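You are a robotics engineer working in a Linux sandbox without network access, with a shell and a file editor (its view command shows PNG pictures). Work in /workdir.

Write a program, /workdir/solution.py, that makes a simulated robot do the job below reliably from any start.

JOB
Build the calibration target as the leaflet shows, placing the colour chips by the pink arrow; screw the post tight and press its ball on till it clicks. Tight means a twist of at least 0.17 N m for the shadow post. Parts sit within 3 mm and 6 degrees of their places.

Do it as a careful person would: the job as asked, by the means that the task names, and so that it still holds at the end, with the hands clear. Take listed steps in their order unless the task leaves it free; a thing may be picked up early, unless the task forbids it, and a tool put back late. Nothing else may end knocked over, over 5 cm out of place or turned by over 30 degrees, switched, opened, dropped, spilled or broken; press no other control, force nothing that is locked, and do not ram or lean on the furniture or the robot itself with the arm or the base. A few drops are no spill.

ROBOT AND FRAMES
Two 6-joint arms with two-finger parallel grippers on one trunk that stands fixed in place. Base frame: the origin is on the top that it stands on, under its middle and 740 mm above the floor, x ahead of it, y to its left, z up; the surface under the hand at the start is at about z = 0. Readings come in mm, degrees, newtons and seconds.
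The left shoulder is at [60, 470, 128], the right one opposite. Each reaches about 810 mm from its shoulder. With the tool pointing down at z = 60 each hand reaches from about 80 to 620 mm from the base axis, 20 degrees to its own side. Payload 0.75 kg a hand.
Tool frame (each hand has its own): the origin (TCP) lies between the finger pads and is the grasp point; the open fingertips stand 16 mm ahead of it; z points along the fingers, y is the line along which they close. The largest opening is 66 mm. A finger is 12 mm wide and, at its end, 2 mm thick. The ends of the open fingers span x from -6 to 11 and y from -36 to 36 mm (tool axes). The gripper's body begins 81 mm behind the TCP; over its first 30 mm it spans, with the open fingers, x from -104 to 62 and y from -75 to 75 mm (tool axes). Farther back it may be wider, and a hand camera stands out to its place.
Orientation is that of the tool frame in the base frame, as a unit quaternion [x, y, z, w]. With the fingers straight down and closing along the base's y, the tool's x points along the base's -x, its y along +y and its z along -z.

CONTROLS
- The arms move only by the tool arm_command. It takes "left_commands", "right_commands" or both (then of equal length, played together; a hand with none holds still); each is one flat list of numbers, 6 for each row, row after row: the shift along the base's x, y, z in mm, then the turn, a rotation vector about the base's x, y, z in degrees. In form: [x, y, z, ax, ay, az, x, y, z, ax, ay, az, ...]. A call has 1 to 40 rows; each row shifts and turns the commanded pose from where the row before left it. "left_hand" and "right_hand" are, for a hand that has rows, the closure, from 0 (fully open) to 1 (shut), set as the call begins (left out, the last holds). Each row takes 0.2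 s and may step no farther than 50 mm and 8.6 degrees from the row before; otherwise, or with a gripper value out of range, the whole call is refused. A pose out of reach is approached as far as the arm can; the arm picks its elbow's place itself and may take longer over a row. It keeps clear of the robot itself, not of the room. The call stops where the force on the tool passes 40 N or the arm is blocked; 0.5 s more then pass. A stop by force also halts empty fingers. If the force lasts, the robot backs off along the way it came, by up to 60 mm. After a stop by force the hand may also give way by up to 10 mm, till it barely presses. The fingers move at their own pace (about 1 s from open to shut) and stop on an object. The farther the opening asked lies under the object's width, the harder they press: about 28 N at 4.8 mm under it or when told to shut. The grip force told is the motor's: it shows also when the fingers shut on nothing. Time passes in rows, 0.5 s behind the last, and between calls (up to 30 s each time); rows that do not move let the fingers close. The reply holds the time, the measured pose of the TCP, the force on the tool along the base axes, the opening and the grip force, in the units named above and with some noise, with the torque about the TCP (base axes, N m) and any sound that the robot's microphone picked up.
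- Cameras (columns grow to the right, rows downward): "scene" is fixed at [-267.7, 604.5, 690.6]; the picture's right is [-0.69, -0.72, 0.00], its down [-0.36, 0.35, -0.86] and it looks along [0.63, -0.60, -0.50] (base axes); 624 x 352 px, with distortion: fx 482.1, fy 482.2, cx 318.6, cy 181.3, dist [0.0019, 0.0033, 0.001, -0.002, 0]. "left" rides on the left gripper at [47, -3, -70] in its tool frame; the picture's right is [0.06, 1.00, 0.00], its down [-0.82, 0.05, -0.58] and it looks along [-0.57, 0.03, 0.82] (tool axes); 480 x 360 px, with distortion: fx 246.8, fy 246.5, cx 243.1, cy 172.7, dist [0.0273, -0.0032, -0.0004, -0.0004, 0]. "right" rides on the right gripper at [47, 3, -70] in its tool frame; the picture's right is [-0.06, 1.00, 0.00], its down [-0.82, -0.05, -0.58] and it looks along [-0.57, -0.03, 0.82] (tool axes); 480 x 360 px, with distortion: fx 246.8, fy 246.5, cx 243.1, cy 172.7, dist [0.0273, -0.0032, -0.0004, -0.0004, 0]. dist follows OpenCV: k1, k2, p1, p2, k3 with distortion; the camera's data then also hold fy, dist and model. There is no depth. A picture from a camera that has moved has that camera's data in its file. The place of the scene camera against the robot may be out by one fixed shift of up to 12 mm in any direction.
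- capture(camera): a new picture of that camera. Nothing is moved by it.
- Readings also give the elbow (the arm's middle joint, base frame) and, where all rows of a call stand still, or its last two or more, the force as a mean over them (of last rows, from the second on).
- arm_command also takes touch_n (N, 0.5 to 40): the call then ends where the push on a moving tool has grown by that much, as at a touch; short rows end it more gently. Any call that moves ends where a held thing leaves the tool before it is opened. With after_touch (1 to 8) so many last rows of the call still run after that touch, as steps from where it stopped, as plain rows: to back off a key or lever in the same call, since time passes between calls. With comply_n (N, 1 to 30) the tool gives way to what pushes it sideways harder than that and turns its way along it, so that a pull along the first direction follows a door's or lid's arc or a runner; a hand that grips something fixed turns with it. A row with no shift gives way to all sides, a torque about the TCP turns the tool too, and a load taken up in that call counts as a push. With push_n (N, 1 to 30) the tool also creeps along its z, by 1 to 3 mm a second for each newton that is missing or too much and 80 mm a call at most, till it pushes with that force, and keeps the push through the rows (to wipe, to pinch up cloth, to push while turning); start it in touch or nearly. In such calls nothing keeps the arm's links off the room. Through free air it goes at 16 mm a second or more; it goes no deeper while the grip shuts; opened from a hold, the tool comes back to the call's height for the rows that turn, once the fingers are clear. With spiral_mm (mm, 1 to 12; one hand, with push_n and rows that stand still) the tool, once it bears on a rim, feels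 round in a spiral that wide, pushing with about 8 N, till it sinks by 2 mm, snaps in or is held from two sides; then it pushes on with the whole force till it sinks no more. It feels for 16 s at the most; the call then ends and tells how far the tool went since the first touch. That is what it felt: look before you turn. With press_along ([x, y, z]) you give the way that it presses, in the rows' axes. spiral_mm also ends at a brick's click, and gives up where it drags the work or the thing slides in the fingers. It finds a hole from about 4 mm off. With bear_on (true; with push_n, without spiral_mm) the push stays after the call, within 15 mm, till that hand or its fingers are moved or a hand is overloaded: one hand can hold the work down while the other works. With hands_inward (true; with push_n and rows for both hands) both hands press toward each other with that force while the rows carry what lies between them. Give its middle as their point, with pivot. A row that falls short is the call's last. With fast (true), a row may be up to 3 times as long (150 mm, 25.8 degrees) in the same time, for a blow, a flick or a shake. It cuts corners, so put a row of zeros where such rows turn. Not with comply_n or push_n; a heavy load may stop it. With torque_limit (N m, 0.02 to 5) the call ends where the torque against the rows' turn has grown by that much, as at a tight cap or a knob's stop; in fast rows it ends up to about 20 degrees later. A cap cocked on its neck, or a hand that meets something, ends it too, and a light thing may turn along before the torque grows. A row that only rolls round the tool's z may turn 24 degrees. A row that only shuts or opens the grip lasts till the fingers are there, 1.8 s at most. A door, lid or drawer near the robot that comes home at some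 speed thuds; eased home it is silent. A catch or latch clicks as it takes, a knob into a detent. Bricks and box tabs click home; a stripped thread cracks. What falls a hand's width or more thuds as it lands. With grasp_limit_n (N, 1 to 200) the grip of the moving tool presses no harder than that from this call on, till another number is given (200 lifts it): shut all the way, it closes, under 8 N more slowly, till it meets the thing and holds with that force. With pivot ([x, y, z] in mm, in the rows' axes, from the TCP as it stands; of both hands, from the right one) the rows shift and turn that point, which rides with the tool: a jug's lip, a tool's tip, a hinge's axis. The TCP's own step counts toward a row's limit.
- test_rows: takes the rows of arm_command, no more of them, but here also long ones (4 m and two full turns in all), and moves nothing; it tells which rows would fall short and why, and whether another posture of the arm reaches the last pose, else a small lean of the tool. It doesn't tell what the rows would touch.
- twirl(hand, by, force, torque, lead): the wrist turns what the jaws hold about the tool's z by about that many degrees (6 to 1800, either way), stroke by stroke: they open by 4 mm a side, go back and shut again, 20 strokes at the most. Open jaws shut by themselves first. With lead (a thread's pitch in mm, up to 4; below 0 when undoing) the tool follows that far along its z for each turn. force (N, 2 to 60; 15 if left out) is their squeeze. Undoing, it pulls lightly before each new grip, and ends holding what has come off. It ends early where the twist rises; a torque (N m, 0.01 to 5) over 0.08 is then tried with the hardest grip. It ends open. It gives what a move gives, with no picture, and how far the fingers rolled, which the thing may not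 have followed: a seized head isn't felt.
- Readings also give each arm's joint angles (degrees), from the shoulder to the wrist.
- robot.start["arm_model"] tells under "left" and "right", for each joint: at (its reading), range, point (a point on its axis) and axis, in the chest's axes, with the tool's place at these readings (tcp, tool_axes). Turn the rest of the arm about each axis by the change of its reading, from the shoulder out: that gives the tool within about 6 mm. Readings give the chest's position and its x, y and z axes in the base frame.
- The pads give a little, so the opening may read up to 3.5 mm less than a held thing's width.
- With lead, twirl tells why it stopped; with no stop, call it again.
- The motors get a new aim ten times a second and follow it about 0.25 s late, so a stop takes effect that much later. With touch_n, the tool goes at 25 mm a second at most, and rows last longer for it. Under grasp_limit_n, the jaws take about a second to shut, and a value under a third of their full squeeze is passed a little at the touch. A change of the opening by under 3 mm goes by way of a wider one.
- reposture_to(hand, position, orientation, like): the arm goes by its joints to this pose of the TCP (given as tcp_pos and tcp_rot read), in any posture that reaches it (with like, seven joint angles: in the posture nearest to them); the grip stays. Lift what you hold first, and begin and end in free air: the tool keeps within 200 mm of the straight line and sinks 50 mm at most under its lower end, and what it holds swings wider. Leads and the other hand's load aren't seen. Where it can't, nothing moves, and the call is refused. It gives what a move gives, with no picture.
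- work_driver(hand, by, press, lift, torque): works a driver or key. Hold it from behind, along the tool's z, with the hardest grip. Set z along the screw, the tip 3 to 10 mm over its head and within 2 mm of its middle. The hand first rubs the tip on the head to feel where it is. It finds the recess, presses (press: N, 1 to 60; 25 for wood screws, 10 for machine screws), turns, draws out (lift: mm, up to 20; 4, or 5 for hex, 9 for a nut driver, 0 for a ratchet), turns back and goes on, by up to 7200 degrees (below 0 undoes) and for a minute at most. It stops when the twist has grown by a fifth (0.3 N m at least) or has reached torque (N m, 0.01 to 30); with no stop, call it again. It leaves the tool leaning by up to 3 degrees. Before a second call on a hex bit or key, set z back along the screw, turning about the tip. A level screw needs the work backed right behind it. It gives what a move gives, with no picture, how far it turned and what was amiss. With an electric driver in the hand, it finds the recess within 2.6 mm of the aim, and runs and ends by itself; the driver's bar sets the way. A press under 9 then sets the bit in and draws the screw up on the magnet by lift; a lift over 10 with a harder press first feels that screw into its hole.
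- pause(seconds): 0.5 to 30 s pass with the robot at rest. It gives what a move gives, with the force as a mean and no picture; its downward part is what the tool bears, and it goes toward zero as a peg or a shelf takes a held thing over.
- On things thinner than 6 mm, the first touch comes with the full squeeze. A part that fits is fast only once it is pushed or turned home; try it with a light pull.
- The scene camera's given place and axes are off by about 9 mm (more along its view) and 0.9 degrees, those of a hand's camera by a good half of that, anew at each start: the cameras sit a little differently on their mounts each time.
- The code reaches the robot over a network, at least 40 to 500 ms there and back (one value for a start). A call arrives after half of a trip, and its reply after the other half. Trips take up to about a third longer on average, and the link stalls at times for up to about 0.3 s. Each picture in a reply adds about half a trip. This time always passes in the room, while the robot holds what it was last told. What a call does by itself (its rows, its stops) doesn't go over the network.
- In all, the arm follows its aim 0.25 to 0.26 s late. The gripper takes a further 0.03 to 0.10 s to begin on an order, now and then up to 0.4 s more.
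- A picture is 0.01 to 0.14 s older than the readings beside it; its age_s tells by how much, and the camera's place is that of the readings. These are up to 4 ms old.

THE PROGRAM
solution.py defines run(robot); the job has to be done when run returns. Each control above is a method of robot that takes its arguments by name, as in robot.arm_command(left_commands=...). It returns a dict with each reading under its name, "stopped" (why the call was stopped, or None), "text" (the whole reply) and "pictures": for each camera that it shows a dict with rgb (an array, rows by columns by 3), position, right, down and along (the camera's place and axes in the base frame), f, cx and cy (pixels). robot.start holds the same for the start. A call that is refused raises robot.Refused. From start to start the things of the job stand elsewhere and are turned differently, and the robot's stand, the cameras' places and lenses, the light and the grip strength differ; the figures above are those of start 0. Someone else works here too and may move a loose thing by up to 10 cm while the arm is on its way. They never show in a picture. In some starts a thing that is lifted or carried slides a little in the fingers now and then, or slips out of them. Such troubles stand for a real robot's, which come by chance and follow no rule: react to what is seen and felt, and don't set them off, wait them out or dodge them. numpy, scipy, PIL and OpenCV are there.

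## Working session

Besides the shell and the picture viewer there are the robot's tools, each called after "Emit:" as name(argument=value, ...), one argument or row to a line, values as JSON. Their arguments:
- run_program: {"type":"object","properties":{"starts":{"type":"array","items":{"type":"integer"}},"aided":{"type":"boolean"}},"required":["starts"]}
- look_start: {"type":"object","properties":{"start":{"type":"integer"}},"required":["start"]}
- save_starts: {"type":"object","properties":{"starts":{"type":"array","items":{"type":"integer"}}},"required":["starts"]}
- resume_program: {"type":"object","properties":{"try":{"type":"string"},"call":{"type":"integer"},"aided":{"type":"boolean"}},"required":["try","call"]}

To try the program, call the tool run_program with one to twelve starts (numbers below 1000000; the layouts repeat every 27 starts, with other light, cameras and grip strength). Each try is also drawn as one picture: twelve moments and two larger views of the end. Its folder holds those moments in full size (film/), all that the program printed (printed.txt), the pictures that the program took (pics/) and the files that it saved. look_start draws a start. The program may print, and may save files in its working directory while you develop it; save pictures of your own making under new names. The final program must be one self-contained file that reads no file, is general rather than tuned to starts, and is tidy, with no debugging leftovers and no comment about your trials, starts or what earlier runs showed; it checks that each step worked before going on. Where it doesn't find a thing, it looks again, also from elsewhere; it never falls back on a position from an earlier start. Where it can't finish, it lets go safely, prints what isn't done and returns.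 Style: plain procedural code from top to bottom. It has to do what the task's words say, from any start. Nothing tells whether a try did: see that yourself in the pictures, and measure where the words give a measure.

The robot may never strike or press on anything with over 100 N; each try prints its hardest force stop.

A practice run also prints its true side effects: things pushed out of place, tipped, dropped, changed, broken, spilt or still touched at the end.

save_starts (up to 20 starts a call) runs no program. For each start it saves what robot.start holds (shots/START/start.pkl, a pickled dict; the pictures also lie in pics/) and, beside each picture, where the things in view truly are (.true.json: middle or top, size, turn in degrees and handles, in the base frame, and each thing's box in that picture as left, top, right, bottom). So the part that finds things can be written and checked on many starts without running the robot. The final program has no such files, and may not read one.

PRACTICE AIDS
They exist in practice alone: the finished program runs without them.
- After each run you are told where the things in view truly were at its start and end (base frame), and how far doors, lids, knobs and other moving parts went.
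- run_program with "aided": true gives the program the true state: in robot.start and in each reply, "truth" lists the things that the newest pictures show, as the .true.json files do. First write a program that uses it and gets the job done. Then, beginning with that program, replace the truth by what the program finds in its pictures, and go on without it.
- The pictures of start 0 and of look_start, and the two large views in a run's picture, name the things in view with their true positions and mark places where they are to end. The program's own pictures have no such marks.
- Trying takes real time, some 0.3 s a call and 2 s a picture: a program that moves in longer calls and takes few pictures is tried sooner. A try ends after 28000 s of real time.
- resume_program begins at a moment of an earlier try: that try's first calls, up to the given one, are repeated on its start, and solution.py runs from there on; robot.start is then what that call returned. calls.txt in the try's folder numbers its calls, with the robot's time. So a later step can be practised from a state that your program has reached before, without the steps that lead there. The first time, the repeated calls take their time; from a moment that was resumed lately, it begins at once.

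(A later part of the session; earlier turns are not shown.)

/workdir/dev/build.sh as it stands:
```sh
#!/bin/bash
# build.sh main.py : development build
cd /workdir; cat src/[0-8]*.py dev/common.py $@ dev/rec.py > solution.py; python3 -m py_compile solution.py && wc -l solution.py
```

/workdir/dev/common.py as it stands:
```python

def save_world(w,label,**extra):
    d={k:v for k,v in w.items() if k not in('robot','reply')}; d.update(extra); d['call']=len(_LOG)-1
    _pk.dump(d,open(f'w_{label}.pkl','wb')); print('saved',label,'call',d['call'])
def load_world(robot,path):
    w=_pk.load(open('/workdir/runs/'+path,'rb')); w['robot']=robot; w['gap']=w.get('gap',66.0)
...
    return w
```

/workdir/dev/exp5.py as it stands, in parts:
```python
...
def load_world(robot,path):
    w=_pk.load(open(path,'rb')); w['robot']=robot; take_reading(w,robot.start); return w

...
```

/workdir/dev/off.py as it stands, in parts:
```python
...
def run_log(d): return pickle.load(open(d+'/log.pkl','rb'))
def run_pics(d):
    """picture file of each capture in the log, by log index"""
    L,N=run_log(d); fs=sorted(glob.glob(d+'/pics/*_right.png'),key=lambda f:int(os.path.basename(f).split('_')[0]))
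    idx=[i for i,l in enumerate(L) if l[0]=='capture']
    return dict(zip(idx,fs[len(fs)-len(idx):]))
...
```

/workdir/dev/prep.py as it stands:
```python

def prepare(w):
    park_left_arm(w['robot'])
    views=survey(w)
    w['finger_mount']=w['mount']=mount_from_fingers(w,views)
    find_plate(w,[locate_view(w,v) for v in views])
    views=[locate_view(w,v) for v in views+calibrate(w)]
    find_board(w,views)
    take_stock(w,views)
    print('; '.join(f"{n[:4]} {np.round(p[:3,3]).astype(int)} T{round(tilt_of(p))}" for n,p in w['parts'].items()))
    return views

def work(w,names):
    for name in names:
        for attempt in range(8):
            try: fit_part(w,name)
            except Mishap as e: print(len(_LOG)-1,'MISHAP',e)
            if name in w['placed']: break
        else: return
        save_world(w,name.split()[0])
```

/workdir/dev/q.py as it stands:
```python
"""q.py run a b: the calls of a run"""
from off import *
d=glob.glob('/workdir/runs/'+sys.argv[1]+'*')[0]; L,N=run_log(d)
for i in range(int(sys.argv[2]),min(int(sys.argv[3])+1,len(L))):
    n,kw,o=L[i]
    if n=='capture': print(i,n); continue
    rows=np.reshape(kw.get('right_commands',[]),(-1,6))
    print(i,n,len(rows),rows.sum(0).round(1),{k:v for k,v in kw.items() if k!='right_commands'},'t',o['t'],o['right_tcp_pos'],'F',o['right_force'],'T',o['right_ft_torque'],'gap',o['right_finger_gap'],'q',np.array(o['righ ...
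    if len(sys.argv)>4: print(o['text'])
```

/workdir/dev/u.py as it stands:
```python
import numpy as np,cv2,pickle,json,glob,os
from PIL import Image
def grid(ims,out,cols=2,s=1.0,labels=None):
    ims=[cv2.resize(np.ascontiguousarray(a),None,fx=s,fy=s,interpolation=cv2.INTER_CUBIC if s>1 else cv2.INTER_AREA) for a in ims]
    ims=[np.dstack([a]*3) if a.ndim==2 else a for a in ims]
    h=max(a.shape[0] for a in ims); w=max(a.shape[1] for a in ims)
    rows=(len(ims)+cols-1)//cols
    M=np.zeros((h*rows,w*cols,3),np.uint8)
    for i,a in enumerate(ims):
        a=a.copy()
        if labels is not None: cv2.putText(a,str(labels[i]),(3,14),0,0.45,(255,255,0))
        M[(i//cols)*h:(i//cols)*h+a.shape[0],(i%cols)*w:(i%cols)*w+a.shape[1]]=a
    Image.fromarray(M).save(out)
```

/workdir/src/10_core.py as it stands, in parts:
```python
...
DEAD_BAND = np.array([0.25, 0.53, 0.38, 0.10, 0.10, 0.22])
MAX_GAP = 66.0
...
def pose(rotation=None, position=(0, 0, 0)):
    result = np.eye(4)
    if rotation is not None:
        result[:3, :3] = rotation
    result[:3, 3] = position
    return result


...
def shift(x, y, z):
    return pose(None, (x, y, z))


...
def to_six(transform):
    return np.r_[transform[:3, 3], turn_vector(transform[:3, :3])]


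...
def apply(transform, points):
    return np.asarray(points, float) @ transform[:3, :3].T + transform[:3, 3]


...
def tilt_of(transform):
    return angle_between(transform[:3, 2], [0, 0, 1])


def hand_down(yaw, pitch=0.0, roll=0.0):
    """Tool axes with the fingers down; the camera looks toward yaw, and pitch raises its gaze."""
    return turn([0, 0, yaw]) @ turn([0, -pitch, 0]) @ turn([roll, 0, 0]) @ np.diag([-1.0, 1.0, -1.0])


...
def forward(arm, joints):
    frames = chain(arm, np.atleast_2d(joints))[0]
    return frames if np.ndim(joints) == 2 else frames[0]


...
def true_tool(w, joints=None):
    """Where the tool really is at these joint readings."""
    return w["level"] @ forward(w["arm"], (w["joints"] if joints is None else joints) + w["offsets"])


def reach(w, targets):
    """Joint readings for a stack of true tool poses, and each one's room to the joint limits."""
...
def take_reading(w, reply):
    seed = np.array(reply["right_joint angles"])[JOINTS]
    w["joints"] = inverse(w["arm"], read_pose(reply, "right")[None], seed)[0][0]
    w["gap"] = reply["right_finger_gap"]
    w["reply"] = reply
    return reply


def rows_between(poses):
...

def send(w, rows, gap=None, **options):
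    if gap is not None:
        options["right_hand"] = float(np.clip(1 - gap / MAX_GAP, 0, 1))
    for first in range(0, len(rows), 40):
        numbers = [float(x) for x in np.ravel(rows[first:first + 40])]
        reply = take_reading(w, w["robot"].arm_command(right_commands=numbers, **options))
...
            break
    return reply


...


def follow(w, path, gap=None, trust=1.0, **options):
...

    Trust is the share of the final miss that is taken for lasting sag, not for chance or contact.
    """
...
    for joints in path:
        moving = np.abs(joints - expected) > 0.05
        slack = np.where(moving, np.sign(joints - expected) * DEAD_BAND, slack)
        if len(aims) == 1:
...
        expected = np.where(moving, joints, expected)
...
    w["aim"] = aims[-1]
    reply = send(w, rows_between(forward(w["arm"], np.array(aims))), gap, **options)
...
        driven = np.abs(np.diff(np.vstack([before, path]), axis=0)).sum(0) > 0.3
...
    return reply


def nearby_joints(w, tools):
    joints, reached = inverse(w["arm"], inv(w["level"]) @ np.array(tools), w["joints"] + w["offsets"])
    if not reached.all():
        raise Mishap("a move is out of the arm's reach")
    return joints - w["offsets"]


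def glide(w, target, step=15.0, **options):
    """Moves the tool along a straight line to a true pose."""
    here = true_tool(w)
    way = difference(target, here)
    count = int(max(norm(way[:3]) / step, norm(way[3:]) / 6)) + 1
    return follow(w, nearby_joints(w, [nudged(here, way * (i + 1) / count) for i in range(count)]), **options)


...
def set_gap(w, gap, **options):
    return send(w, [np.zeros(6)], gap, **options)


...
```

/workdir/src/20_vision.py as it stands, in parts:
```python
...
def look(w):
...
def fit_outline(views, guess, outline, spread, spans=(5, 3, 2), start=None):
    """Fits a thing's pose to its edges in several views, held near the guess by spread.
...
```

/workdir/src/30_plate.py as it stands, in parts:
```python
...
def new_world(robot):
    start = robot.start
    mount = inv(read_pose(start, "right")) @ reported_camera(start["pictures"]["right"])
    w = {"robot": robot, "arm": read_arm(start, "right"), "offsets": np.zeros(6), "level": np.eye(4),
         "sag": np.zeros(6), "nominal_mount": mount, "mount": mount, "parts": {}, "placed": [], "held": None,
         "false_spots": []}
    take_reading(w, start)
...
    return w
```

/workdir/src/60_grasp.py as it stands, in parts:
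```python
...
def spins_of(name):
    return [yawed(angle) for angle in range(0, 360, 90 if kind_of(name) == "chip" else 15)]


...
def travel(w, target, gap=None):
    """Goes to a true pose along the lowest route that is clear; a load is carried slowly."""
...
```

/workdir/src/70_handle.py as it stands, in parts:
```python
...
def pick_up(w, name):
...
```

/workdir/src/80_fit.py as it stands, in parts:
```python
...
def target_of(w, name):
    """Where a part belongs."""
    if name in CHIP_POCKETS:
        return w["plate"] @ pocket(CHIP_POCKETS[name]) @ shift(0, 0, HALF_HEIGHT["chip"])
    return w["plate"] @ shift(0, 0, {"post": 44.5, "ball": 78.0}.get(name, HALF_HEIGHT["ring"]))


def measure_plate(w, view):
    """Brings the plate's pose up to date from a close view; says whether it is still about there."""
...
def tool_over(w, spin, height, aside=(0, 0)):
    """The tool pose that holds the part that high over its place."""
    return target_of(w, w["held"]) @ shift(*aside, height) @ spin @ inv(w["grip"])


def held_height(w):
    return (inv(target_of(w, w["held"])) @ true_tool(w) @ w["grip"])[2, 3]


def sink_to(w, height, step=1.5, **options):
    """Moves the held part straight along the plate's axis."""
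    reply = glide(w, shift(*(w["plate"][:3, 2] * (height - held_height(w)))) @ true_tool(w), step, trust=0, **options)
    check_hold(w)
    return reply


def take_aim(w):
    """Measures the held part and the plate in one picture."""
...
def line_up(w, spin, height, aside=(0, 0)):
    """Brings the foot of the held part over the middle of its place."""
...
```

Emit:
resume_program(
  try="019_start25",
  call=298,
)

```text
start 25: the program ran to its end; ended at 571 s after 24 calls; force stops 0; side effects: target post is still touched; picture: runs/020_start25/film.png
truly, at the start (base frame, mm): target plate middle [360.0, -187.0, 30.0], turned -90.0 degrees; black target ring middle [469.0, -351.0, 17.0], turned -152.0 degrees; grey target ring middle [174.0, -297.0, 7.0], turned 153.0 degrees; white target ring middle [397.0, -370.0, 17.0], turned 1.0 degrees; red colour chip middle [403.0, 22.0, 19.0], turned 111.0 degrees; orange colour chip middle [312.0, -4.0, 19.0], turned 129.0 degrees; yellow colour chip middle [294.0, 45.0, 19.0], turned 178.0 degrees; green colour chip middle [457.0, -31.0, 19.0], turned 147.0 degrees; blue colour chip middle [350.0, -47.0, 19.0], turned -96.0 degrees; purple colour chip middle [191.0, -46.0, 9.0], turned -42.0 degrees; shadow post middle [254.0, -502.0, 42.0], turned 145.0 degrees; post ball middle [217.0, -399.0, 20.0], turned 13.0 degrees; blue t-shirt middle [508.0, 408.0, 39.0], its own corners (two of the hem, then the upper outer ends) [[569.0, 434.0, 5.0], [518.0, 386.0, 5.0], [401.0, 419.0, 5.0], [484.0, 448.0, 5.0]], the middle of its top edge [492.0, 429.0, 82.0], 17% lying open; laundry basket middle [490.0, 288.0, 38.0], turned -180.0 degrees; orange t-shirt middle [480.0, 189.0, 39.0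], its own corners (two of the hem, then the upper outer ends) [[475.0, 108.0, 6.0], [457.0, 184.0, 5.0], [578.0, 206.0, 5.0], [407.0, 128.0, 7.0]], the middle of its top edge [533.0, 281.0, 6.0], 17% lying open; target kit board middle [360.0, -232.0, 8.0], turned -90.0 degrees
truly, at the end (base frame, mm): target plate middle [360.0, -188.0, 30.0], turned -89.0 degrees; black target ring middle [360.0, -188.0, 33.0], turned -164.0 degrees; grey target ring middle [360.0, -188.0, 33.0], turned 178.0 degrees; white target ring middle [360.0, -188.0, 33.0], turned 32.0 degrees; red colour chip middle [420.0, -187.0, 35.0], turned -179.0 degrees; orange colour chip middle [331.0, -241.0, 35.0], turned 150.0 degrees; yellow colour chip middle [330.0, -137.0, 35.0], turned 121.0 degrees; green colour chip middle [391.0, -240.0, 35.0], turned 121.0 degrees; blue colour chip middle [390.0, -136.0, 35.0], turned -119.0 degrees; purple colour chip middle [300.0, -189.0, 35.0], turned 1.0 degrees; shadow post middle [360.0, -188.0, 72.0], turned 51.0 degrees; post ball middle [217.0, -399.0, 20.0], turned 13.0 degrees; target kit board middle [360.0, -232.0, 8.0], turned -90.0 degrees; blue t-shirt middle [508.0, 408.0, 39.0], its own corners (two of the hem, then the upper outer ends) [[569.0, 434.0, 5.0], [518.0, 386.0, 5.0], [401.0, 419.0, 5.0], [484.0, 448.0, 5.0]], the middle of its top edge [492.0, 429.0, 82.0], 17% lying open; leaflet middle [630.0, -188.0, 133.0], turned -90.0 degrees; laundry basket middle [490.0, 288.0, 38.0], turned -180.0 degrees
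  post 0.82 [-1.39 -0.04  8.68] tilt 2.0 tool [-1.15  0.14 -3.64] q6 -1
 roll 150 F [-2.2, -1.1, 1.8] Tz 0.09 z [358.5, -183.2, 62.0] q6 148 gap 23.5
  post 0.37 [ 0.34 -0.2   7.4 ] tilt 0.6 tool [ 0.67  0.08 -9.02] q6 148
  post 0.36 [ 0.31 -0.34  7.05] tilt 0.8 tool [ 0.42  0.15 -9.06] q6 149
 roll -298.54652473961835 F [3.0, 2.7, -0.2] Tz -0.06 z [363.1, -185.1, 58.9] q6 -148 gap 34.3
 roll 150 F [-2.8, -1.7, -0.5] Tz 0.11 z [357.6, -183.2, 58.5] q6 0 gap 23.1
 roll 150 F [-1.5, 0.7, 0.3] Tz 0.1 z [359.3, -180.0, 59.5] q6 150 gap 23.5
  post 0.41 [ 0.47 -0.28  5.4 ] tilt 0.7 tool [ -1.61  -2.03 -11.1 ] q6 151
  post 0.58 [ 0.37 -0.56  3.58] tilt 1.6 tool [ -0.12   1.01 -10.7 ] q6 151
 roll -300.8134307724414 F [3.0, 2.4, -1.3] Tz -0.07 z [362.6, -184.8, 57.6] q6 -148 gap 34.3
 roll 150 F [-2.0, -1.7, -0.5] Tz 0.08 z [357.7, -182.5, 58.1] q6 1 gap 23.5
 roll 150 F [0.5, 0.7, -0.9] Tz 0.13 z [359.9, -179.0, 60.4] q6 151 gap 23.5
  post 0.59 [ 0.19 -0.44  2.48] tilt 1.5 tool [-2.58 -2.63 -9.66] q6 151
  post 0.63 [ 0.21 -0.49  2.47] tilt 1.4 tool [ 0.37  0.   -8.94] q6 151
 roll -301.17065234202494 F [5.3, 4.8, -0.5] Tz -0.11 z [364.8, -183.4, 57.5] q6 -148 gap 34.7
 roll 150 F [-4.6, -3.7, 4.8] Tz 0.14 z [355.4, -184.6, 59.7] q6 0 gap 22.8
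   [stopped] 23 arm_command stopped in row 16 (right hand): the held thing left the tool; the commanded pose is now the measured one
 roll 150 F [-0.3, -0.8, 0.4] Tz -0.09 z [350.1, -167.6, 62.1] q6 132 gap 0.0
  post 0.71 [-0.58 -1.15  1.49] tilt 1.3 tool [ -1.16 -18.    -7.05] q6 132
saved turned call 24
cpu 0.4 calls 24
```

```bash
cd /workdir && python3 - <<'EOF'
p='src/10_core.py'; s=open(p).read()
a=s.index("def send("); b=s.index("def nearby_joints")
s=s[:a]+'''def send(w, rows, gap=None, **options):
    if gap is not None:
        options["right_hand"] = float(np.clip(1 - gap / MAX_GAP, 0, 1))
    for first in range(0, len(rows), 40):
        numbers = [float(x) for x in np.ravel(rows[first:first + 40])]
        reply = take_reading(w, w["robot"].arm_command(right_commands=numbers, **options))
        if reply["stopped"] or "out of reach" in reply["text"]:
            w["aim"] = w["joints"]
            break
    return reply


def set_aim(w):
    """Gives the arm its aim outright, so that the steps that follow start from a known pose."""
    aim = forward(w["arm"], w["aim"])
    take_reading(w, w["robot"].reposture_to(hand="right", position=aim[:3, 3].tolist(), like=w["reply"]["right_joint angles"],
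                                            orientation=Rotation.from_matrix(aim[:3, :3]).as_quat().tolist()))


def follow(w, path, gap=None, trust=1.0, **options):
    """Runs through rows of joint angles, aiming past each by the joints' sag and dead band.

    Trust is the share of the final miss that is taken for lasting sag, not for chance or contact.
    """
    before, sag = w["joints"], w["sag"]
    aims, expected, slack = [w["aim"]], before, w["aim"] - before - sag
    for joints in path:
        moving = np.abs(joints - expected) > 0.05
        slack = np.where(moving, np.sign(joints - expected) * DEAD_BAND, slack)
        if len(aims) == 1:
            aims.append(before + slack + sag)
        expected = np.where(moving, joints, expected)
        aims.append(expected + slack + sag)
    w["aim"] = aims[-1]
    reply = send(w, rows_between(forward(w["arm"], np.array(aims))), gap, **options)
    if w["aim"] is aims[-1]:
        lead = aims[-1] - w["joints"] - sag
        driven = np.abs(np.diff(np.vstack([before, path]), axis=0)).sum(0) > 0.3
        w["sag"] = sag + trust * (lead - np.where(driven, slack, np.clip(lead, -DEAD_BAND, DEAD_BAND)))
    return reply


'''+s[b:]
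open(p,'w').write(s)
p='src/30_plate.py'; s=open(p).read()
s=s.replace('"slack": np.zeros(6)','"sag": np.zeros(6)').replace("    take_reading(w, start)\n    return w","    take_reading(w, start)\n    w[\"aim\"] = w[\"joints\"]\n    return w")
open(p,'w').write(s)
p='dev/common.py'; s=open(p).read()
s=s.replace("    take_reading(w,robot.start); return w","    take_reading(w,robot.start); w.setdefault('false_spots',[])\n    if 'aim' not in w: w['aim']=w['joints']; w['sag']=np.zeros(6)\n    return w")
open(p,'w').write(s)
EOF
cat > dev/exp13.py <<'EOF'

def brief(r): print(len(_LOG)-1, [l for l in r['text'].split('\n') if not l.startswith(('left_','chest','right_elbow','right joints'))])
def roll(w,to,**o):
    q=w['joints'].copy(); q[5]=to
    r=follow(w,np.linspace(w['joints'],q,int(abs(to-w['joints'][5])/8)+2)[1:],trust=0,**o)
    print(' roll','F',r['right_force'],'Tz',r['right_ft_torque'][2],'z',r['right_tcp_pos'],'q',w['joints'],'lead',w['aim']-w['joints'])
def run(robot):
    w=load_world(robot,'016_start25/w_green.pkl')
    glide(w,shift(0,0,40)@true_tool(w))
    print(w['joints'],w['aim']-w['joints'],w['sag'])
    roll(w,150); roll(w,-150); roll(w,0)
    set_aim(w); brief(w['reply']); print(w['aim']-w['joints'])
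    roll(w,150); roll(w,-150); roll(w,0)
    for d in (-20,20,-20,20):
        glide(w,shift(d,d,d)@true_tool(w)); print('sag',w['sag'])
    roll(w,150); roll(w,-150); roll(w,0)
EOF
dev/build.sh dev/prep.py dev/exp13.py
```

```text
1516 solution.py
```

Emit:
resume_program(
  try="016_start25",
  call=277,
)

```text
start 25: the program ran to its end; ended at 480 s after 0 calls; force stops 0; side effects: none; picture: runs/021_start25/film.png
truly, at the start (base frame, mm): target plate middle [360.0, -187.0, 30.0], turned -90.0 degrees; black target ring middle [469.0, -351.0, 17.0], turned -152.0 degrees; grey target ring middle [174.0, -297.0, 7.0], turned 153.0 degrees; white target ring middle [397.0, -370.0, 17.0], turned 1.0 degrees; red colour chip middle [403.0, 22.0, 19.0], turned 111.0 degrees; orange colour chip middle [312.0, -4.0, 19.0], turned 129.0 degrees; yellow colour chip middle [294.0, 45.0, 19.0], turned 178.0 degrees; green colour chip middle [457.0, -31.0, 19.0], turned 147.0 degrees; blue colour chip middle [350.0, -47.0, 19.0], turned -96.0 degrees; purple colour chip middle [191.0, -46.0, 9.0], turned -42.0 degrees; shadow post middle [254.0, -502.0, 42.0], turned 145.0 degrees; post ball middle [217.0, -399.0, 20.0], turned 13.0 degrees; blue t-shirt middle [508.0, 408.0, 39.0], its own corners (two of the hem, then the upper outer ends) [[569.0, 434.0, 5.0], [518.0, 386.0, 5.0], [401.0, 419.0, 5.0], [484.0, 448.0, 5.0]], the middle of its top edge [492.0, 429.0, 82.0], 17% lying open; laundry basket middle [490.0, 288.0, 38.0], turned -180.0 degrees; orange t-shirt middle [480.0, 189.0, 39.0], its own corners (two of the hem, then the upper outer ends) [[475.0, 108.0, 6.0], [457.0, 184.0, 5.0], [578.0, 206.0, 5.0], [407.0, 128.0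, 7.0]], the middle of its top edge [533.0, 281.0, 6.0], 17% lying open; target kit board middle [360.0, -232.0, 8.0], turned -90.0 degrees
truly, at the end (base frame, mm): target plate middle [360.0, -187.0, 30.0], turned -90.0 degrees; black target ring middle [360.0, -187.0, 33.0], turned -166.0 degrees; grey target ring middle [361.0, -188.0, 33.0], turned 152.0 degrees; white target ring middle [362.0, -188.0, 33.0], turned 30.0 degrees; red colour chip middle [420.0, -187.0, 35.0], turned -180.0 degrees; orange colour chip middle [330.0, -239.0, 35.0], turned 150.0 degrees; yellow colour chip middle [330.0, -135.0, 35.0], turned 120.0 degrees; green colour chip middle [391.0, -239.0, 35.0], turned 120.0 degrees; blue colour chip middle [390.0, -135.0, 35.0], turned -120.0 degrees; purple colour chip middle [300.0, -187.0, 35.0], turned 0.0 degrees; shadow post middle [254.0, -502.0, 42.0], turned 145.0 degrees; post ball middle [217.0, -399.0, 20.0], turned 13.0 degrees; target kit board middle [360.0, -232.0, 8.0], turned -90.0 degrees; blue t-shirt middle [508.0, 408.0, 39.0], its own corners (two of the hem, then the upper outer ends) [[569.0, 434.0, 5.0], [518.0, 386.0, 5.0], [401.0, 419.0, 5.0], [484.0, 448.0, 5.0]], the middle of its top edge [492.0, 429.0, 82.0], 17% lying open; leaflet middle [630.0, -188.0, 133.0], turned -90.0 degrees; laundry basket middle [490.0, 288.0, 38.0], turned -180.0 degrees
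Traceback (most recent call last):
  File "solution.py", line 1512, in run
    try: _run(r)
         ~~~~^^^
  File "solution.py", line 1478, in run
    glide(w,shift(0,0,40)@true_tool(w))
    ~~~~~^^^^^^^^^^^^^^^^^^^^^^^^^^^^^^
  File "solution.py", line 243, in glide
    return follow(w, nearby_joints(w, [nudged(here, way * (i + 1) / count) for i in range(count)]), **options)
  File "solution.py", line 213, in follow
    before, sag = w["joints"], w["sag"]
                               ~^^^^^^^
KeyError: 'sag'

cpu 0.0 calls 0
```

```bash
cd /workdir && sed -i "s/if 'aim' not in w:/if 'sag' not in w:/" dev/common.py && cat dev/common.py && python3 -c "
import pickle; print(pickle.load(open('runs/016_start25/w_green.pkl','rb')).keys())" && dev/build.sh dev/prep.py dev/exp13.py
```

```text
def save_world(w,label,**extra):
    d={k:v for k,v in w.items() if k not in('robot','reply')}; d.update(extra); d['call']=len(_LOG)-1
    _pk.dump(d,open(f'w_{label}.pkl','wb')); print('saved',label,'call',d['call'])
def load_world(robot,path):
    w=_pk.load(open('/workdir/runs/'+path,'rb')); w['robot']=robot; w['gap']=w.get('gap',66.0)
    take_reading(w,robot.start); w.setdefault('false_spots',[])
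    if 'sag' not in w: w['aim']=w['joints']; w['sag']=np.zeros(6)
    return w
dict_keys(['arm', 'offsets', 'level', 'slack', 'nominal_mount', 'mount', 'parts', 'placed', 'held', 'joints', 'gap', 'aim', 'finger_mount', 'plate', 'white', 'board', 'call', 'false_spots', 'grip'])
1516 solution.py
```

Emit:
resume_program(
  try="016_start25",
  call=277,
)

```text
start 25: the program ran to its end; ended at 543 s after 15 calls; force stops 0; side effects: none; picture: runs/022_start25/film.png
truly, at the start (base frame, mm): target plate middle [360.0, -187.0, 30.0], turned -90.0 degrees; black target ring middle [469.0, -351.0, 17.0], turned -152.0 degrees; grey target ring middle [174.0, -297.0, 7.0], turned 153.0 degrees; white target ring middle [397.0, -370.0, 17.0], turned 1.0 degrees; red colour chip middle [403.0, 22.0, 19.0], turned 111.0 degrees; orange colour chip middle [312.0, -4.0, 19.0], turned 129.0 degrees; yellow colour chip middle [294.0, 45.0, 19.0], turned 178.0 degrees; green colour chip middle [457.0, -31.0, 19.0], turned 147.0 degrees; blue colour chip middle [350.0, -47.0, 19.0], turned -96.0 degrees; purple colour chip middle [191.0, -46.0, 9.0], turned -42.0 degrees; shadow post middle [254.0, -502.0, 42.0], turned 145.0 degrees; post ball middle [217.0, -399.0, 20.0], turned 13.0 degrees; blue t-shirt middle [508.0, 408.0, 39.0], its own corners (two of the hem, then the upper outer ends) [[569.0, 434.0, 5.0], [518.0, 386.0, 5.0], [401.0, 419.0, 5.0], [484.0, 448.0, 5.0]], the middle of its top edge [492.0, 429.0, 82.0], 17% lying open; laundry basket middle [490.0, 288.0, 38.0], turned -180.0 degrees; orange t-shirt middle [480.0, 189.0, 39.0], its own corners (two of the hem, then the upper outer ends) [[475.0, 108.0, 6.0], [457.0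, 184.0, 5.0], [578.0, 206.0, 5.0], [407.0, 128.0, 7.0]], the middle of its top edge [533.0, 281.0, 6.0], 17% lying open; target kit board middle [360.0, -232.0, 8.0], turned -90.0 degrees
truly, at the end (base frame, mm): target plate middle [360.0, -187.0, 30.0], turned -90.0 degrees; black target ring middle [360.0, -187.0, 33.0], turned -166.0 degrees; grey target ring middle [361.0, -188.0, 33.0], turned 152.0 degrees; white target ring middle [362.0, -188.0, 33.0], turned 30.0 degrees; red colour chip middle [420.0, -187.0, 35.0], turned -180.0 degrees; orange colour chip middle [330.0, -239.0, 35.0], turned 150.0 degrees; yellow colour chip middle [330.0, -135.0, 35.0], turned 120.0 degrees; green colour chip middle [391.0, -239.0, 35.0], turned 120.0 degrees; blue colour chip middle [390.0, -135.0, 35.0], turned -120.0 degrees; purple colour chip middle [300.0, -187.0, 35.0], turned 0.0 degrees; shadow post middle [254.0, -502.0, 42.0], turned 145.0 degrees; post ball middle [217.0, -399.0, 20.0], turned 13.0 degrees; target kit board middle [360.0, -232.0, 8.0], turned -90.0 degrees; blue t-shirt middle [508.0, 408.0, 39.0], its own corners (two of the hem, then the upper outer ends) [[569.0, 434.0, 5.0], [518.0, 386.0, 5.0], [401.0, 419.0, 5.0], [484.0, 448.0, 5.0]], the middle of its top edge [492.0, 429.0, 82.0], 17% lying open; leaflet middle [630.0, -188.0, 133.0], turned -90.0 degrees; laundry basket middle [490.0, 288.0, 38.0], turned -180.0 degrees
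[ 36.17   3.52 103.29  -1.11  63.39   6.9 ] [-0.04 -0.2   0.03  0.02 -0.01  0.39] [ 0.    0.33  0.41  0.   -0.11  0.17]
 roll F [-3.6, -2.6, -0.2] Tz 0.05 z [383.4, -234.0, 148.5] q [ 37.38   4.74  99.87  -2.71  68.05 150.86] lead [-1.25 -1.42  3.45  1.61 -4.67 -0.47]
 roll F [-2.7, -2.7, -1.0] Tz -0.04 z [385.5, -237.3, 148.9] q [  35.73    5.06   99.29   -0.37   68.88 -150.84] lead [ 0.4  -1.73  4.03 -0.73 -5.5   0.79]
 roll F [5.1, 2.6, -0.4] Tz 0.05 z [387.6, -235.1, 145.7] q [ 35.95   3.51 102.29  -0.74  63.74  -0.67] lead [ 0.17 -0.19  1.03 -0.36 -0.35  1.07]
5 ['t: 500.4', 'right_tcp_pos: [383.7, -238.0, 138.7]', 'right_tcp_rot: [-0.312, 0.947, 0.019, 0.08]', 'right_force: [0.2, 0.7, 1.5]', 'right_ft_torque: [-0.01, 0.08, 0.03]', 'right_finger_gap: 29.9', 'right_grip_force: 0.0', 'right_joint angles: [36.0, 3.7, 0.0, 103.3, -0.8, 63.7, -0.3]']
[ 0.16 -0.33 -0.06 -0.3  -0.22  0.62]
 roll F [0.3, -0.2, 1.6] Tz 0.09 z [383.3, -239.1, 136.5] q [ 35.97   3.65 103.82  -0.95  63.22 149.56] lead [ 0.16 -0.32 -0.5  -0.14  0.16  0.83]
 roll F [-0.5, -0.5, -0.5] Tz -0.03 z [382.3, -240.0, 134.8] q [  35.99    3.93  103.72   -1.07   63.74 -149.26] lead [ 0.13 -0.6  -0.41 -0.03 -0.35 -0.79]
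 roll F [-0.6, -1.4, 0.8] Tz 0.07 z [383.1, -239.7, 134.9] q [ 36.01   3.88 103.8   -1.21  63.43   0.34] lead [ 0.12 -0.55 -0.48  0.11 -0.05  0.06]
sag [-0.16 -0.6  -0.57  0.08 -0.03 -0.55]
sag [ 0.09 -0.74 -0.68  0.08 -0.1  -0.4 ]
sag [-0.07 -0.69 -0.54  0.08 -0.18 -0.3 ]
sag [ 0.12 -0.79 -0.6   0.08 -0.25 -0.23]
 roll F [-3.2, -2.8, 0.2] Tz 0.08 z [379.1, -242.4, 122.5] q [ 36.07   5.09 104.52  -1.23  63.74 150.07] lead [ 0.16 -0.5  -0.61  0.17 -0.25 -0.08]
 roll F [-1.5, -0.7, 0.7] Tz -0.01 z [379.5, -241.1, 122.6] q [  36.12    5.2   104.37   -1.09   63.63 -149.79] lead [ 0.11 -0.61 -0.46  0.04 -0.14 -0.66]
 roll F [-2.8, -2.3, 0.3] Tz 0.08 z [379.1, -240.6, 122.4] q [ 36.12   5.25 104.33  -0.92  63.74  -0.2 ] lead [ 0.11 -0.67 -0.42 -0.13 -0.25  0.19]
cpu 0.1 calls 15
```

```bash
cd /workdir && cat > dev/exp14.py <<'EOF'

def post_now(w):
    v=look(w); measure_plate(w,v)
    place,share,_=fit_outline([v],w['post'],post_outline,[1,1,3,2,2,2],(5,3,2,2))
    w['post']=place; e=to_six(inv(target_of(w,'post'))@pose(place[:3,:3],place[:3,3]))
    print('  post',round(share,2),e[:3],'tilt',round(tilt_of(place),1),'plate',to_six(w['plate'])[[0,1,5]])
def roll(w,to,step=8,**o):
    q=w['joints'].copy(); q[5]=to
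    r=follow(w,np.linspace(w['joints'],q,int(abs(to-w['joints'][5])/step)+2)[1:],trust=0,**o)
    t=inv(w['plate'])@true_tool(w)
    print(' roll','F',r['right_force'],'Tz',r['right_ft_torque'][2],'tip',apply(t,[0,0,16])-[0,0,13],'q6',round(w['joints'][5],1),'lead',w['aim']-w['joints'],w['gap'])
def run(robot):
    w=load_world(robot,'016_start25/w_green.pkl')
    set_aim(w)
    pick_up(w,'post')
    tools=np.array([target_of(w,'post')@s@inv(w['grip']) for s in spins_of('post')])
    spin=spins_of('post')[np.abs(reach(w,tools)[0][:,5]+150).argmin()]
    travel(w, tool_over(w, spin, 26))
    take_aim(w)
    line_up(w,spin,13.5)
    sink_to(w,8,1.5); print(held_height(w))
    sink_to(w,4,1.5); print(held_height(w))
    w['post']=true_tool(w)@w['grip']
    roll(w,150,torque_limit=0.15); print(held_height(w)); w['held']=None
    post_now(w)
    for k in range(7):
        set_gap(w,36)
        roll(w,-150)
        t=inv(w['plate'])@true_tool(w); yaw=np.degrees(np.arctan2(-t[0,1],t[1,1]))
        target=w['plate']@pose(hand_down(yaw),[0,0,13+3.5+16])
        goal=nearby_joints(w,[target])[0]
        follow(w,[goal],trust=0.5); print('   tip',apply(inv(w['plate'])@true_tool(w),[0,0,16])-[0,0,13])
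        post_now(w)
        set_gap(w,0)
        roll(w,150,torque_limit=0.12)
        if w['reply']['stopped']: break
    post_now(w)
    save_world(w,'snug')
    for k in range(14):
        z=forward(w['arm'],w['aim'])[:3,2]; w['aim']=w['aim']+[0,0,0,0,0,2]
        r=send(w,[np.r_[0,0,0,z*2],np.zeros(6),np.zeros(6),np.zeros(6)])
        print(k,'Tz',r['right_ft_torque'][2],'q6',round(w['joints'][5],2),'lead',round((w['aim']-w['joints'])[5],2),w['gap'])
    post_now(w)
EOF
dev/build.sh dev/prep.py dev/exp14.py
```

```text
1543 solution.py
```

Emit:
resume_program(
  try="016_start25",
  call=277,
)

```text
start 25: the program ran to its end; ended at 647 s after 62 calls; force stops 0; side effects: target post is still touched; picture: runs/023_start25/film.png
truly, at the start (base frame, mm): target plate middle [360.0, -187.0, 30.0], turned -90.0 degrees; black target ring middle [469.0, -351.0, 17.0], turned -152.0 degrees; grey target ring middle [174.0, -297.0, 7.0], turned 153.0 degrees; white target ring middle [397.0, -370.0, 17.0], turned 1.0 degrees; red colour chip middle [403.0, 22.0, 19.0], turned 111.0 degrees; orange colour chip middle [312.0, -4.0, 19.0], turned 129.0 degrees; yellow colour chip middle [294.0, 45.0, 19.0], turned 178.0 degrees; green colour chip middle [457.0, -31.0, 19.0], turned 147.0 degrees; blue colour chip middle [350.0, -47.0, 19.0], turned -96.0 degrees; purple colour chip middle [191.0, -46.0, 9.0], turned -42.0 degrees; shadow post middle [254.0, -502.0, 42.0], turned 145.0 degrees; post ball middle [217.0, -399.0, 20.0], turned 13.0 degrees; blue t-shirt middle [508.0, 408.0, 39.0], its own corners (two of the hem, then the upper outer ends) [[569.0, 434.0, 5.0], [518.0, 386.0, 5.0], [401.0, 419.0, 5.0], [484.0, 448.0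, 5.0]], the middle of its top edge [492.0, 429.0, 82.0], 17% lying open; laundry basket middle [490.0, 288.0, 38.0], turned -180.0 degrees; orange t-shirt middle [480.0, 189.0, 39.0], its own corners (two of the hem, then the upper outer ends) [[475.0, 108.0, 6.0], [457.0, 184.0, 5.0], [578.0, 206.0, 5.0], [407.0, 128.0, 7.0]], the middle of its top edge [533.0, 281.0, 6.0], 17% lying open; target kit board middle [360.0, -232.0, 8.0], turned -90.0 degrees
truly, at the end (base frame, mm): target plate middle [360.0, -187.0, 30.0], turned -90.0 degrees; black target ring middle [361.0, -187.0, 32.0], turned -166.0 degrees; grey target ring middle [361.0, -187.0, 33.0], turned 152.0 degrees; white target ring middle [362.0, -187.0, 33.0], turned 30.0 degrees; red colour chip middle [421.0, -187.0, 35.0], turned 180.0 degrees; orange colour chip middle [330.0, -239.0, 35.0], turned 150.0 degrees; yellow colour chip middle [331.0, -135.0, 35.0], turned 120.0 degrees; green colour chip middle [391.0, -239.0, 35.0], turned 120.0 degrees; blue colour chip middle [390.0, -135.0, 35.0], turned -120.0 degrees; purple colour chip middle [300.0, -187.0, 35.0], turned 0.0 degrees; shadow post middle [360.0, -187.0, 70.0], turned -17.0 degrees; post ball middle [217.0, -399.0, 20.0], turned 13.0 degrees; target kit board middle [360.0, -232.0, 8.0], turned -90.0 degrees; blue t-shirt middle [508.0, 408.0, 39.0], its own corners (two of the hem, then the upper outer ends) [[569.0, 434.0, 5.0], [518.0, 386.0, 5.0], [401.0, 419.0, 5.0], [484.0, 448.0, 5.0]], the middle of its top edge [492.0, 429.0, 82.0], 17% lying open; leaflet middle [630.0, -188.0, 133.0], turned -90.0 degrees; laundry basket middle [490.0, 288.0, 38.0], turned -180.0 degrees
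7.807352657327499
3.2468942722976024
 roll F [-2.6, -0.7, -0.1] Tz 0.07 tip [-0.25 -0.91  5.37] q6 149.8 lead [-0.44 -0.45 -0.55 -0.18  0.36  0.43] 23.1
2.1168992799685604
  post 0.69 [ 0.61 -0.02  2.56] tilt 0.2 plate [ 354.62 -187.32 -150.17]
 roll F [-1.6, -1.1, 1.3] Tz -0.11 tip [0.78 2.04 4.45] q6 -149.8 lead [-0.15 -0.62 -0.56  0.02  0.04 -0.46] 36.0
   tip [-0.68  1.41  4.13]
  post 0.72 [0.38 0.   2.51] tilt 0.1 plate [ 354.35 -187.34 -149.98]
 roll F [2.5, 1.8, -2.2] Tz 0.11 tip [-0.84 -1.16  3.19] q6 149.4 lead [-0.01 -1.28 -0.58  0.    0.69  0.77] 23.1
 roll F [1.5, 1.6, -0.6] Tz -0.05 tip [ 1.14 -0.48  4.01] q6 -149.7 lead [ 0.   -1.1  -0.67  0.06  0.24 -0.54] 36.0
   tip [-0.09 -0.47  3.1 ]
  post 0.77 [ 0.23 -0.01  1.7 ] tilt 0.0 plate [ 354.52 -187.35 -149.98]
 roll F [-0.4, -0.6, 3.0] Tz 0.09 tip [-0.6  -1.14  2.43] q6 149.7 lead [-0.12 -0.53 -0.97  0.05  0.28  0.52] 23.1
 roll F [-0.1, -0.4, 0.5] Tz -0.06 tip [-2.34 -1.48  2.52] q6 -150.1 lead [-0.08 -0.67 -0.74  0.02  0.44 -0.14] 36.0
   tip [-0.58 -0.85  2.04]
  post 0.72 [ 0.11 -0.16  1.1 ] tilt 0.1 plate [ 354.54 -187.27 -150.07]
 roll F [4.2, 5.5, -0.5] Tz 0.08 tip [-0.26 -0.56  0.5 ] q6 149.2 lead [-0.29 -1.72 -0.36 -0.23  0.59  0.96] 23.1
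 roll F [0.3, -0.2, -0.6] Tz -0.05 tip [2.13 1.9  1.83] q6 -149.8 lead [-0.16 -1.38 -0.6   0.05  0.09 -0.42] 36.0
   tip [0.56 1.   3.01]
  post 0.69 [ 0.05 -0.31  0.31] tilt 0.2 plate [ 354.61 -187.47 -150.17]
   [stopped] 46 arm_command stopped in row 34 (right hand): the torque grew by the amount asked; the commanded pose is now the measured one
 roll F [-2.0, -1.3, -0.2] Tz -0.25 tip [ 0.23 -0.37  3.96] q6 96.0 lead [0. 0. 0. 0. 0. 0.] 23.1
  post 0.66 [ 0.17 -0.12 -0.56] tilt 0.2 plate [ 354.55 -186.97 -150.  ]
saved snug call 47
0 Tz 0.21 q6 97.14 lead 0.83 23.1
1 Tz 0.26 q6 98.31 lead 1.66 23.1
2 Tz 0.27 q6 100.67 lead 1.3 23.1
3 Tz 0.26 q6 102.22 lead 1.75 23.1
4 Tz 0.24 q6 105.14 lead 0.83 23.1
5 Tz 0.31 q6 106.65 lead 1.32 23.1
6 Tz 0.35 q6 108.69 lead 1.28 23.5
7 Tz 0.33 q6 110.77 lead 1.2 23.5
8 Tz 0.4 q6 112.68 lead 1.29 23.5
9 Tz 0.25 q6 114.96 lead 1.01 23.5
10 Tz 0.29 q6 116.82 lead 1.16 23.5
11 Tz 0.24 q6 119.5 lead 0.47 23.5
12 Tz 0.06 q6 121.49 lead 0.48 23.5
13 Tz 0.16 q6 123.42 lead 0.55 23.5
  post 0.71 [ 0.1  -0.17 -0.44] tilt 0.1 plate [ 354.38 -187.14 -150.1 ]
cpu 1.4 calls 62
```

```bash
cd /workdir/dev && python3 q.py 023 45 62 | cut -c1-260; python3 q.py 023 46 46 t | tail -14; python3 - <<'EOF'
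from off import *
d='/workdir/runs/023_start25'; L,N=run_log(d); P=run_pics(d)
keys=set()
for n,kw,o in L: keys|=set(o.keys())
print(keys)
ims=[]
for i in (44,47,62):
    im=np.array(Image.open(P[i]).convert('RGB')).astype(float)
    crop=im[90:200,190:320]; crop=np.uint8(255*np.clip(crop/90,0,1)**0.7)
    ims.append(cv2.resize(crop,None,fx=4,fy=4,interpolation=cv2.INTER_CUBIC))
Image.fromarray(np.hstack(ims)).save('a.png')
EOF
```

```text
45 arm_command 1 [0. 0. 0. 0. 0. 0.] {'right_hand': 1.0} t 614.2 [359.0, -182.5, 59.7] F [-1.1, -1.9, -0.1] T [0.12, -0.08, -0.05] gap 23.1 q [  43.9   16.8  100.8    0.    60.9 -150.4] 
46 arm_command 39 [   0.1    0.     0.    14.1   13.5 -299.8] {'torque_limit': 0.12} t 624.5 [358.7, -182.5, 59.2] F [-2.0, -1.3, -0.2] T [0.1, -0.09, -0.25] gap 23.1 q [ 44.   16.8 100.9  -0.1  60.8  96. ] stopped in row 34 (right hand): the torque grew by th
47 capture
48 arm_command 4 [ 0.  0.  0.  0.  0. -2.] {} t 626.4 [358.7, -182.4, 59.2] F [0.4, 0.0, 2.6] T [-0.04, 0.14, 0.21] gap 23.1 q [ 44.1  16.8 100.9  -0.3  60.8  97.1] 
49 arm_command 4 [ 0.  0.  0.  0.  0. -2.] {} t 627.9 [358.7, -182.4, 59.2] F [-0.5, -2.3, -0.4] T [0.1, -0.17, 0.26] gap 23.1 q [ 44.1  16.8 100.9  -0.3  60.8  98.3] 
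50 arm_command 4 [ 0.  0.  0.  0.  0. -2.] {} t 629.5 [358.7, -182.4, 59.2] F [2.4, 0.3, 3.2] T [-0.12, 0.14, 0.27] gap 23.1 q [ 44.1  16.8 100.9  -0.3  60.8 100.6] 
51 arm_command 4 [ 0.  0.  0.  0.  0. -2.] {} t 631.0 [358.6, -182.3, 59.2] F [-2.1, -1.8, 1.1] T [0.09, -0.21, 0.26] gap 23.1 q [ 44.1  16.8 100.9  -0.3  60.8 102.2] 
52 arm_command 4 [ 0.  0.  0.  0.  0. -2.] {} t 632.5 [358.5, -182.2, 59.2] F [0.8, 0.2, 1.9] T [-0.04, 0.2, 0.24] gap 23.1 q [ 44.2  16.8 100.9  -0.6  60.8 105.1] 
53 arm_command 4 [ 0.  0.  0.  0.  0. -2.] {} t 634.1 [358.5, -182.1, 59.2] F [-1.8, -1.7, 0.0] T [0.1, -0.19, 0.31] gap 23.1 q [ 44.2  16.8 100.9  -0.6  60.8 106.7] 
54 arm_command 4 [ 0.  0.  0.  0.  0. -2.] {} t 635.6 [358.3, -181.8, 59.0] F [1.1, 1.1, 0.1] T [0.02, 0.05, 0.35] gap 23.5 q [ 44.2  16.8 100.9  -0.5  60.8 108.8] 
55 arm_command 4 [ 0.  0.  0.  0.  0. -2.] {} t 637.1 [358.2, -181.6, 59.0] F [0.0, 0.9, 0.0] T [0.1, 0.03, 0.33] gap 23.5 q [ 44.3  16.8 100.9  -0.6  60.8 110.8] 
56 arm_command 4 [ 0.  0.  0.  0.  0. -2.] {} t 638.7 [358.1, -181.4, 59.0] F [-1.7, -1.7, 0.1] T [0.04, -0.1, 0.4] gap 23.5 q [ 44.3  16.8 100.8  -0.5  60.8 112.6] 
57 arm_command 4 [ 0.  0.  0.  0.  0. -2.] {} t 640.2 [358.0, -181.3, 59.1] F [-0.5, -1.1, -0.1] T [0.16, 0.02, 0.25] gap 23.5 q [ 44.4  16.8 100.8  -0.6  60.8 115. ] 
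58 arm_command 4 [ 0.  0.  0.  0.  0. -2.] {} t 641.8 [357.9, -181.0, 59.1] F [0.6, 0.8, -0.7] T [0.1, 0.04, 0.29] gap 23.5 q [ 44.4  16.8 100.8  -0.6  60.8 116.9] 
59 arm_command 4 [ 0.  0.  0.  0.  0. -2.] {} t 643.3 [357.7, -180.4, 59.1] F [1.3, 0.9, 0.3] T [0.14, 0.1, 0.24] gap 23.5 q [ 44.5  16.9 100.8  -0.7  60.7 119.4] 
60 arm_command 4 [ 0.  0.  0.  0.  0. -2.] {} t 644.8 [357.7, -179.9, 59.1] F [0.9, 2.6, -0.2] T [-0.03, 0.05, 0.06] gap 23.5 q [ 44.5  16.9 100.8  -0.7  60.6 121.6] 
61 arm_command 4 [ 0.  0.  0.  0.  0. -2.] {} t 646.4 [357.8, -179.5, 59.0] F [0.4, 2.0, 0.6] T [0.08, 0.09, 0.16] gap 23.5 q [ 44.6  16.9 100.8  -0.7  60.5 123.5] 
62 capture
left_joint angles: [0.3, -3.7, 0.0, 99.4, -0.3, 85.5, 0.2]
left_elbow: [99.9, 470.0, 431.1]
right_tcp_pos: [358.7, -182.5, 59.2]
right_tcp_rot: [0.438, 0.899, 0.012, 0.006]
right_force: [-2.0, -1.3, -0.2]
right_ft_torque: [0.1, -0.09, -0.25]
right_finger_gap: 23.1
right_grip_force: 32.7
right_joint angles: [44.0, 16.8, 0.0, 100.9, -0.1, 60.8, 96.0]
right_elbow: [162.7, -370.0, 398.1]
right joints allow a turn about the tool's z of: [80.0, -270.0]
chest position: [0.1, 0.1, 128.1]
chest axes: [[1.0, 0.0, 0.0], [0.0, 1.0, 0.0], [0.0, 0.0, 1.0]]
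stopped in row 34 (right hand): the torque grew by the amount asked; the commanded pose is now the measured one
{'left_mean force', 'arm_model', 'left_force', 'left_elbow', 'right_joint angles', 'left_grip_force', 'right_tcp_rot', 'left_ft_torque', 'left_tcp_pos', 'taken', 'stopped', 'right_tcp_pos', 'right_finger_gap', 'right_grip_force', 'stopped in row 34 (right hand)', 'pictures', 't', 'left_finger_gap', 'left_tcp_rot', 'right_force', 'chest axes', 'right_elbow', 'chest position', "right joints allow a turn about the tool's z of", 'text', 'right_mean force', 'left_joint angles', 'right_ft_torque'}
```

View /workdir/dev/a.png

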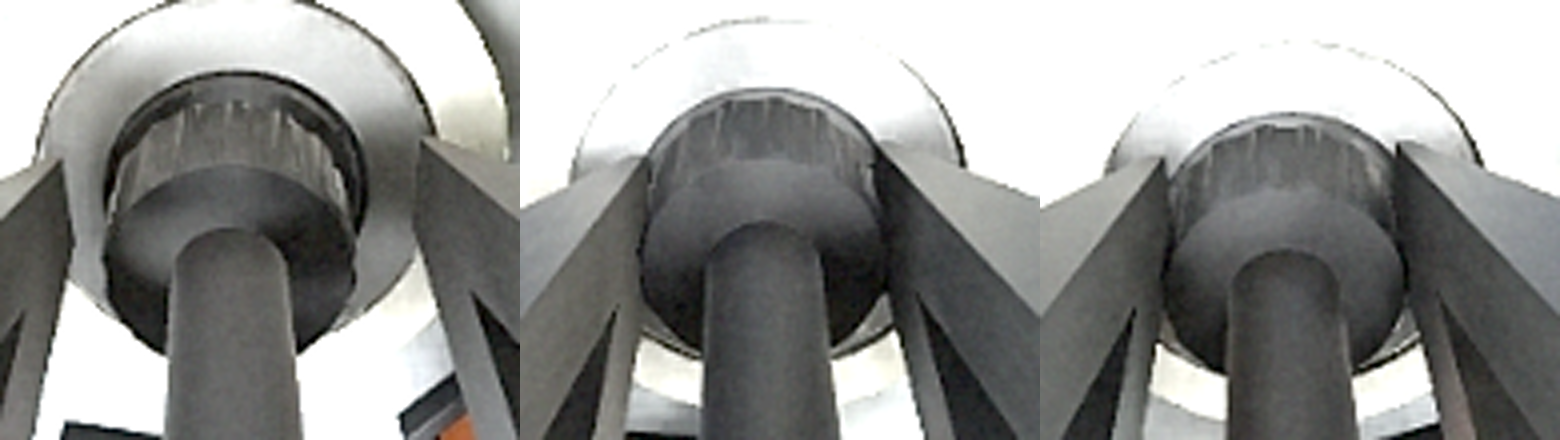

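```bash
cd /workdir && python3 - <<'EOF'
s=open('dev/exp14.py').read()
s=s[:s.index('def run(robot)')]+'''def centre(w,yaw_to=None):
    t=inv(w['plate'])@true_tool(w); yaw=np.degrees(np.arctan2(-t[0,1],t[1,1]))
    target=w['plate']@pose(hand_down(yaw),[0,0,13+3.5+16])
    for _ in range(3): follow(w,nearby_joints(w,[target]),trust=0.5)
    print('   tip',apply(inv(w['plate'])@true_tool(w),[0,0,16])-[0,0,13])
def creep(w,step,n):
    out=[]
    for k in range(n):
        z=forward(w['arm'],w['aim'])[:3,2]; w['aim']=w['aim']+[0,0,0,0,0,step]
        T=[send(w,[np.r_[0,0,0,z*step]])['right_ft_torque'][2]]+[send(w,[np.zeros(6)])['right_ft_torque'][2] for _ in range(2)]
        out.append(f"{w['joints'][5]:.1f}:{np.mean(T):.2f}")
    print(' '.join(out))
def run(robot):
    w=load_world(robot,'023_start25/w_snug.pkl'); w['aim']=w['aim']+[0,0,0,0,0,28]
    set_gap(w,36); creep(w,-1,4); creep(w,1,4); centre(w); set_gap(w,0)
    creep(w,-1.5,20)
    set_gap(w,36); centre(w); set_gap(w,0)
    creep(w,1.5,28)
    set_gap(w,36); centre(w)
    r=take_reading(w,robot.twirl(hand='right',by=30,force=30,torque=0.22,lead=1.25)); print([l for l in r['text'].split('\\n') if not l.startswith(('left_','chest','right_elbow','right joints'))])
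'''
open('dev/exp15.py','w').write(s)
EOF
dev/build.sh dev/prep.py dev/exp15.py
```

```text
1531 solution.py
```

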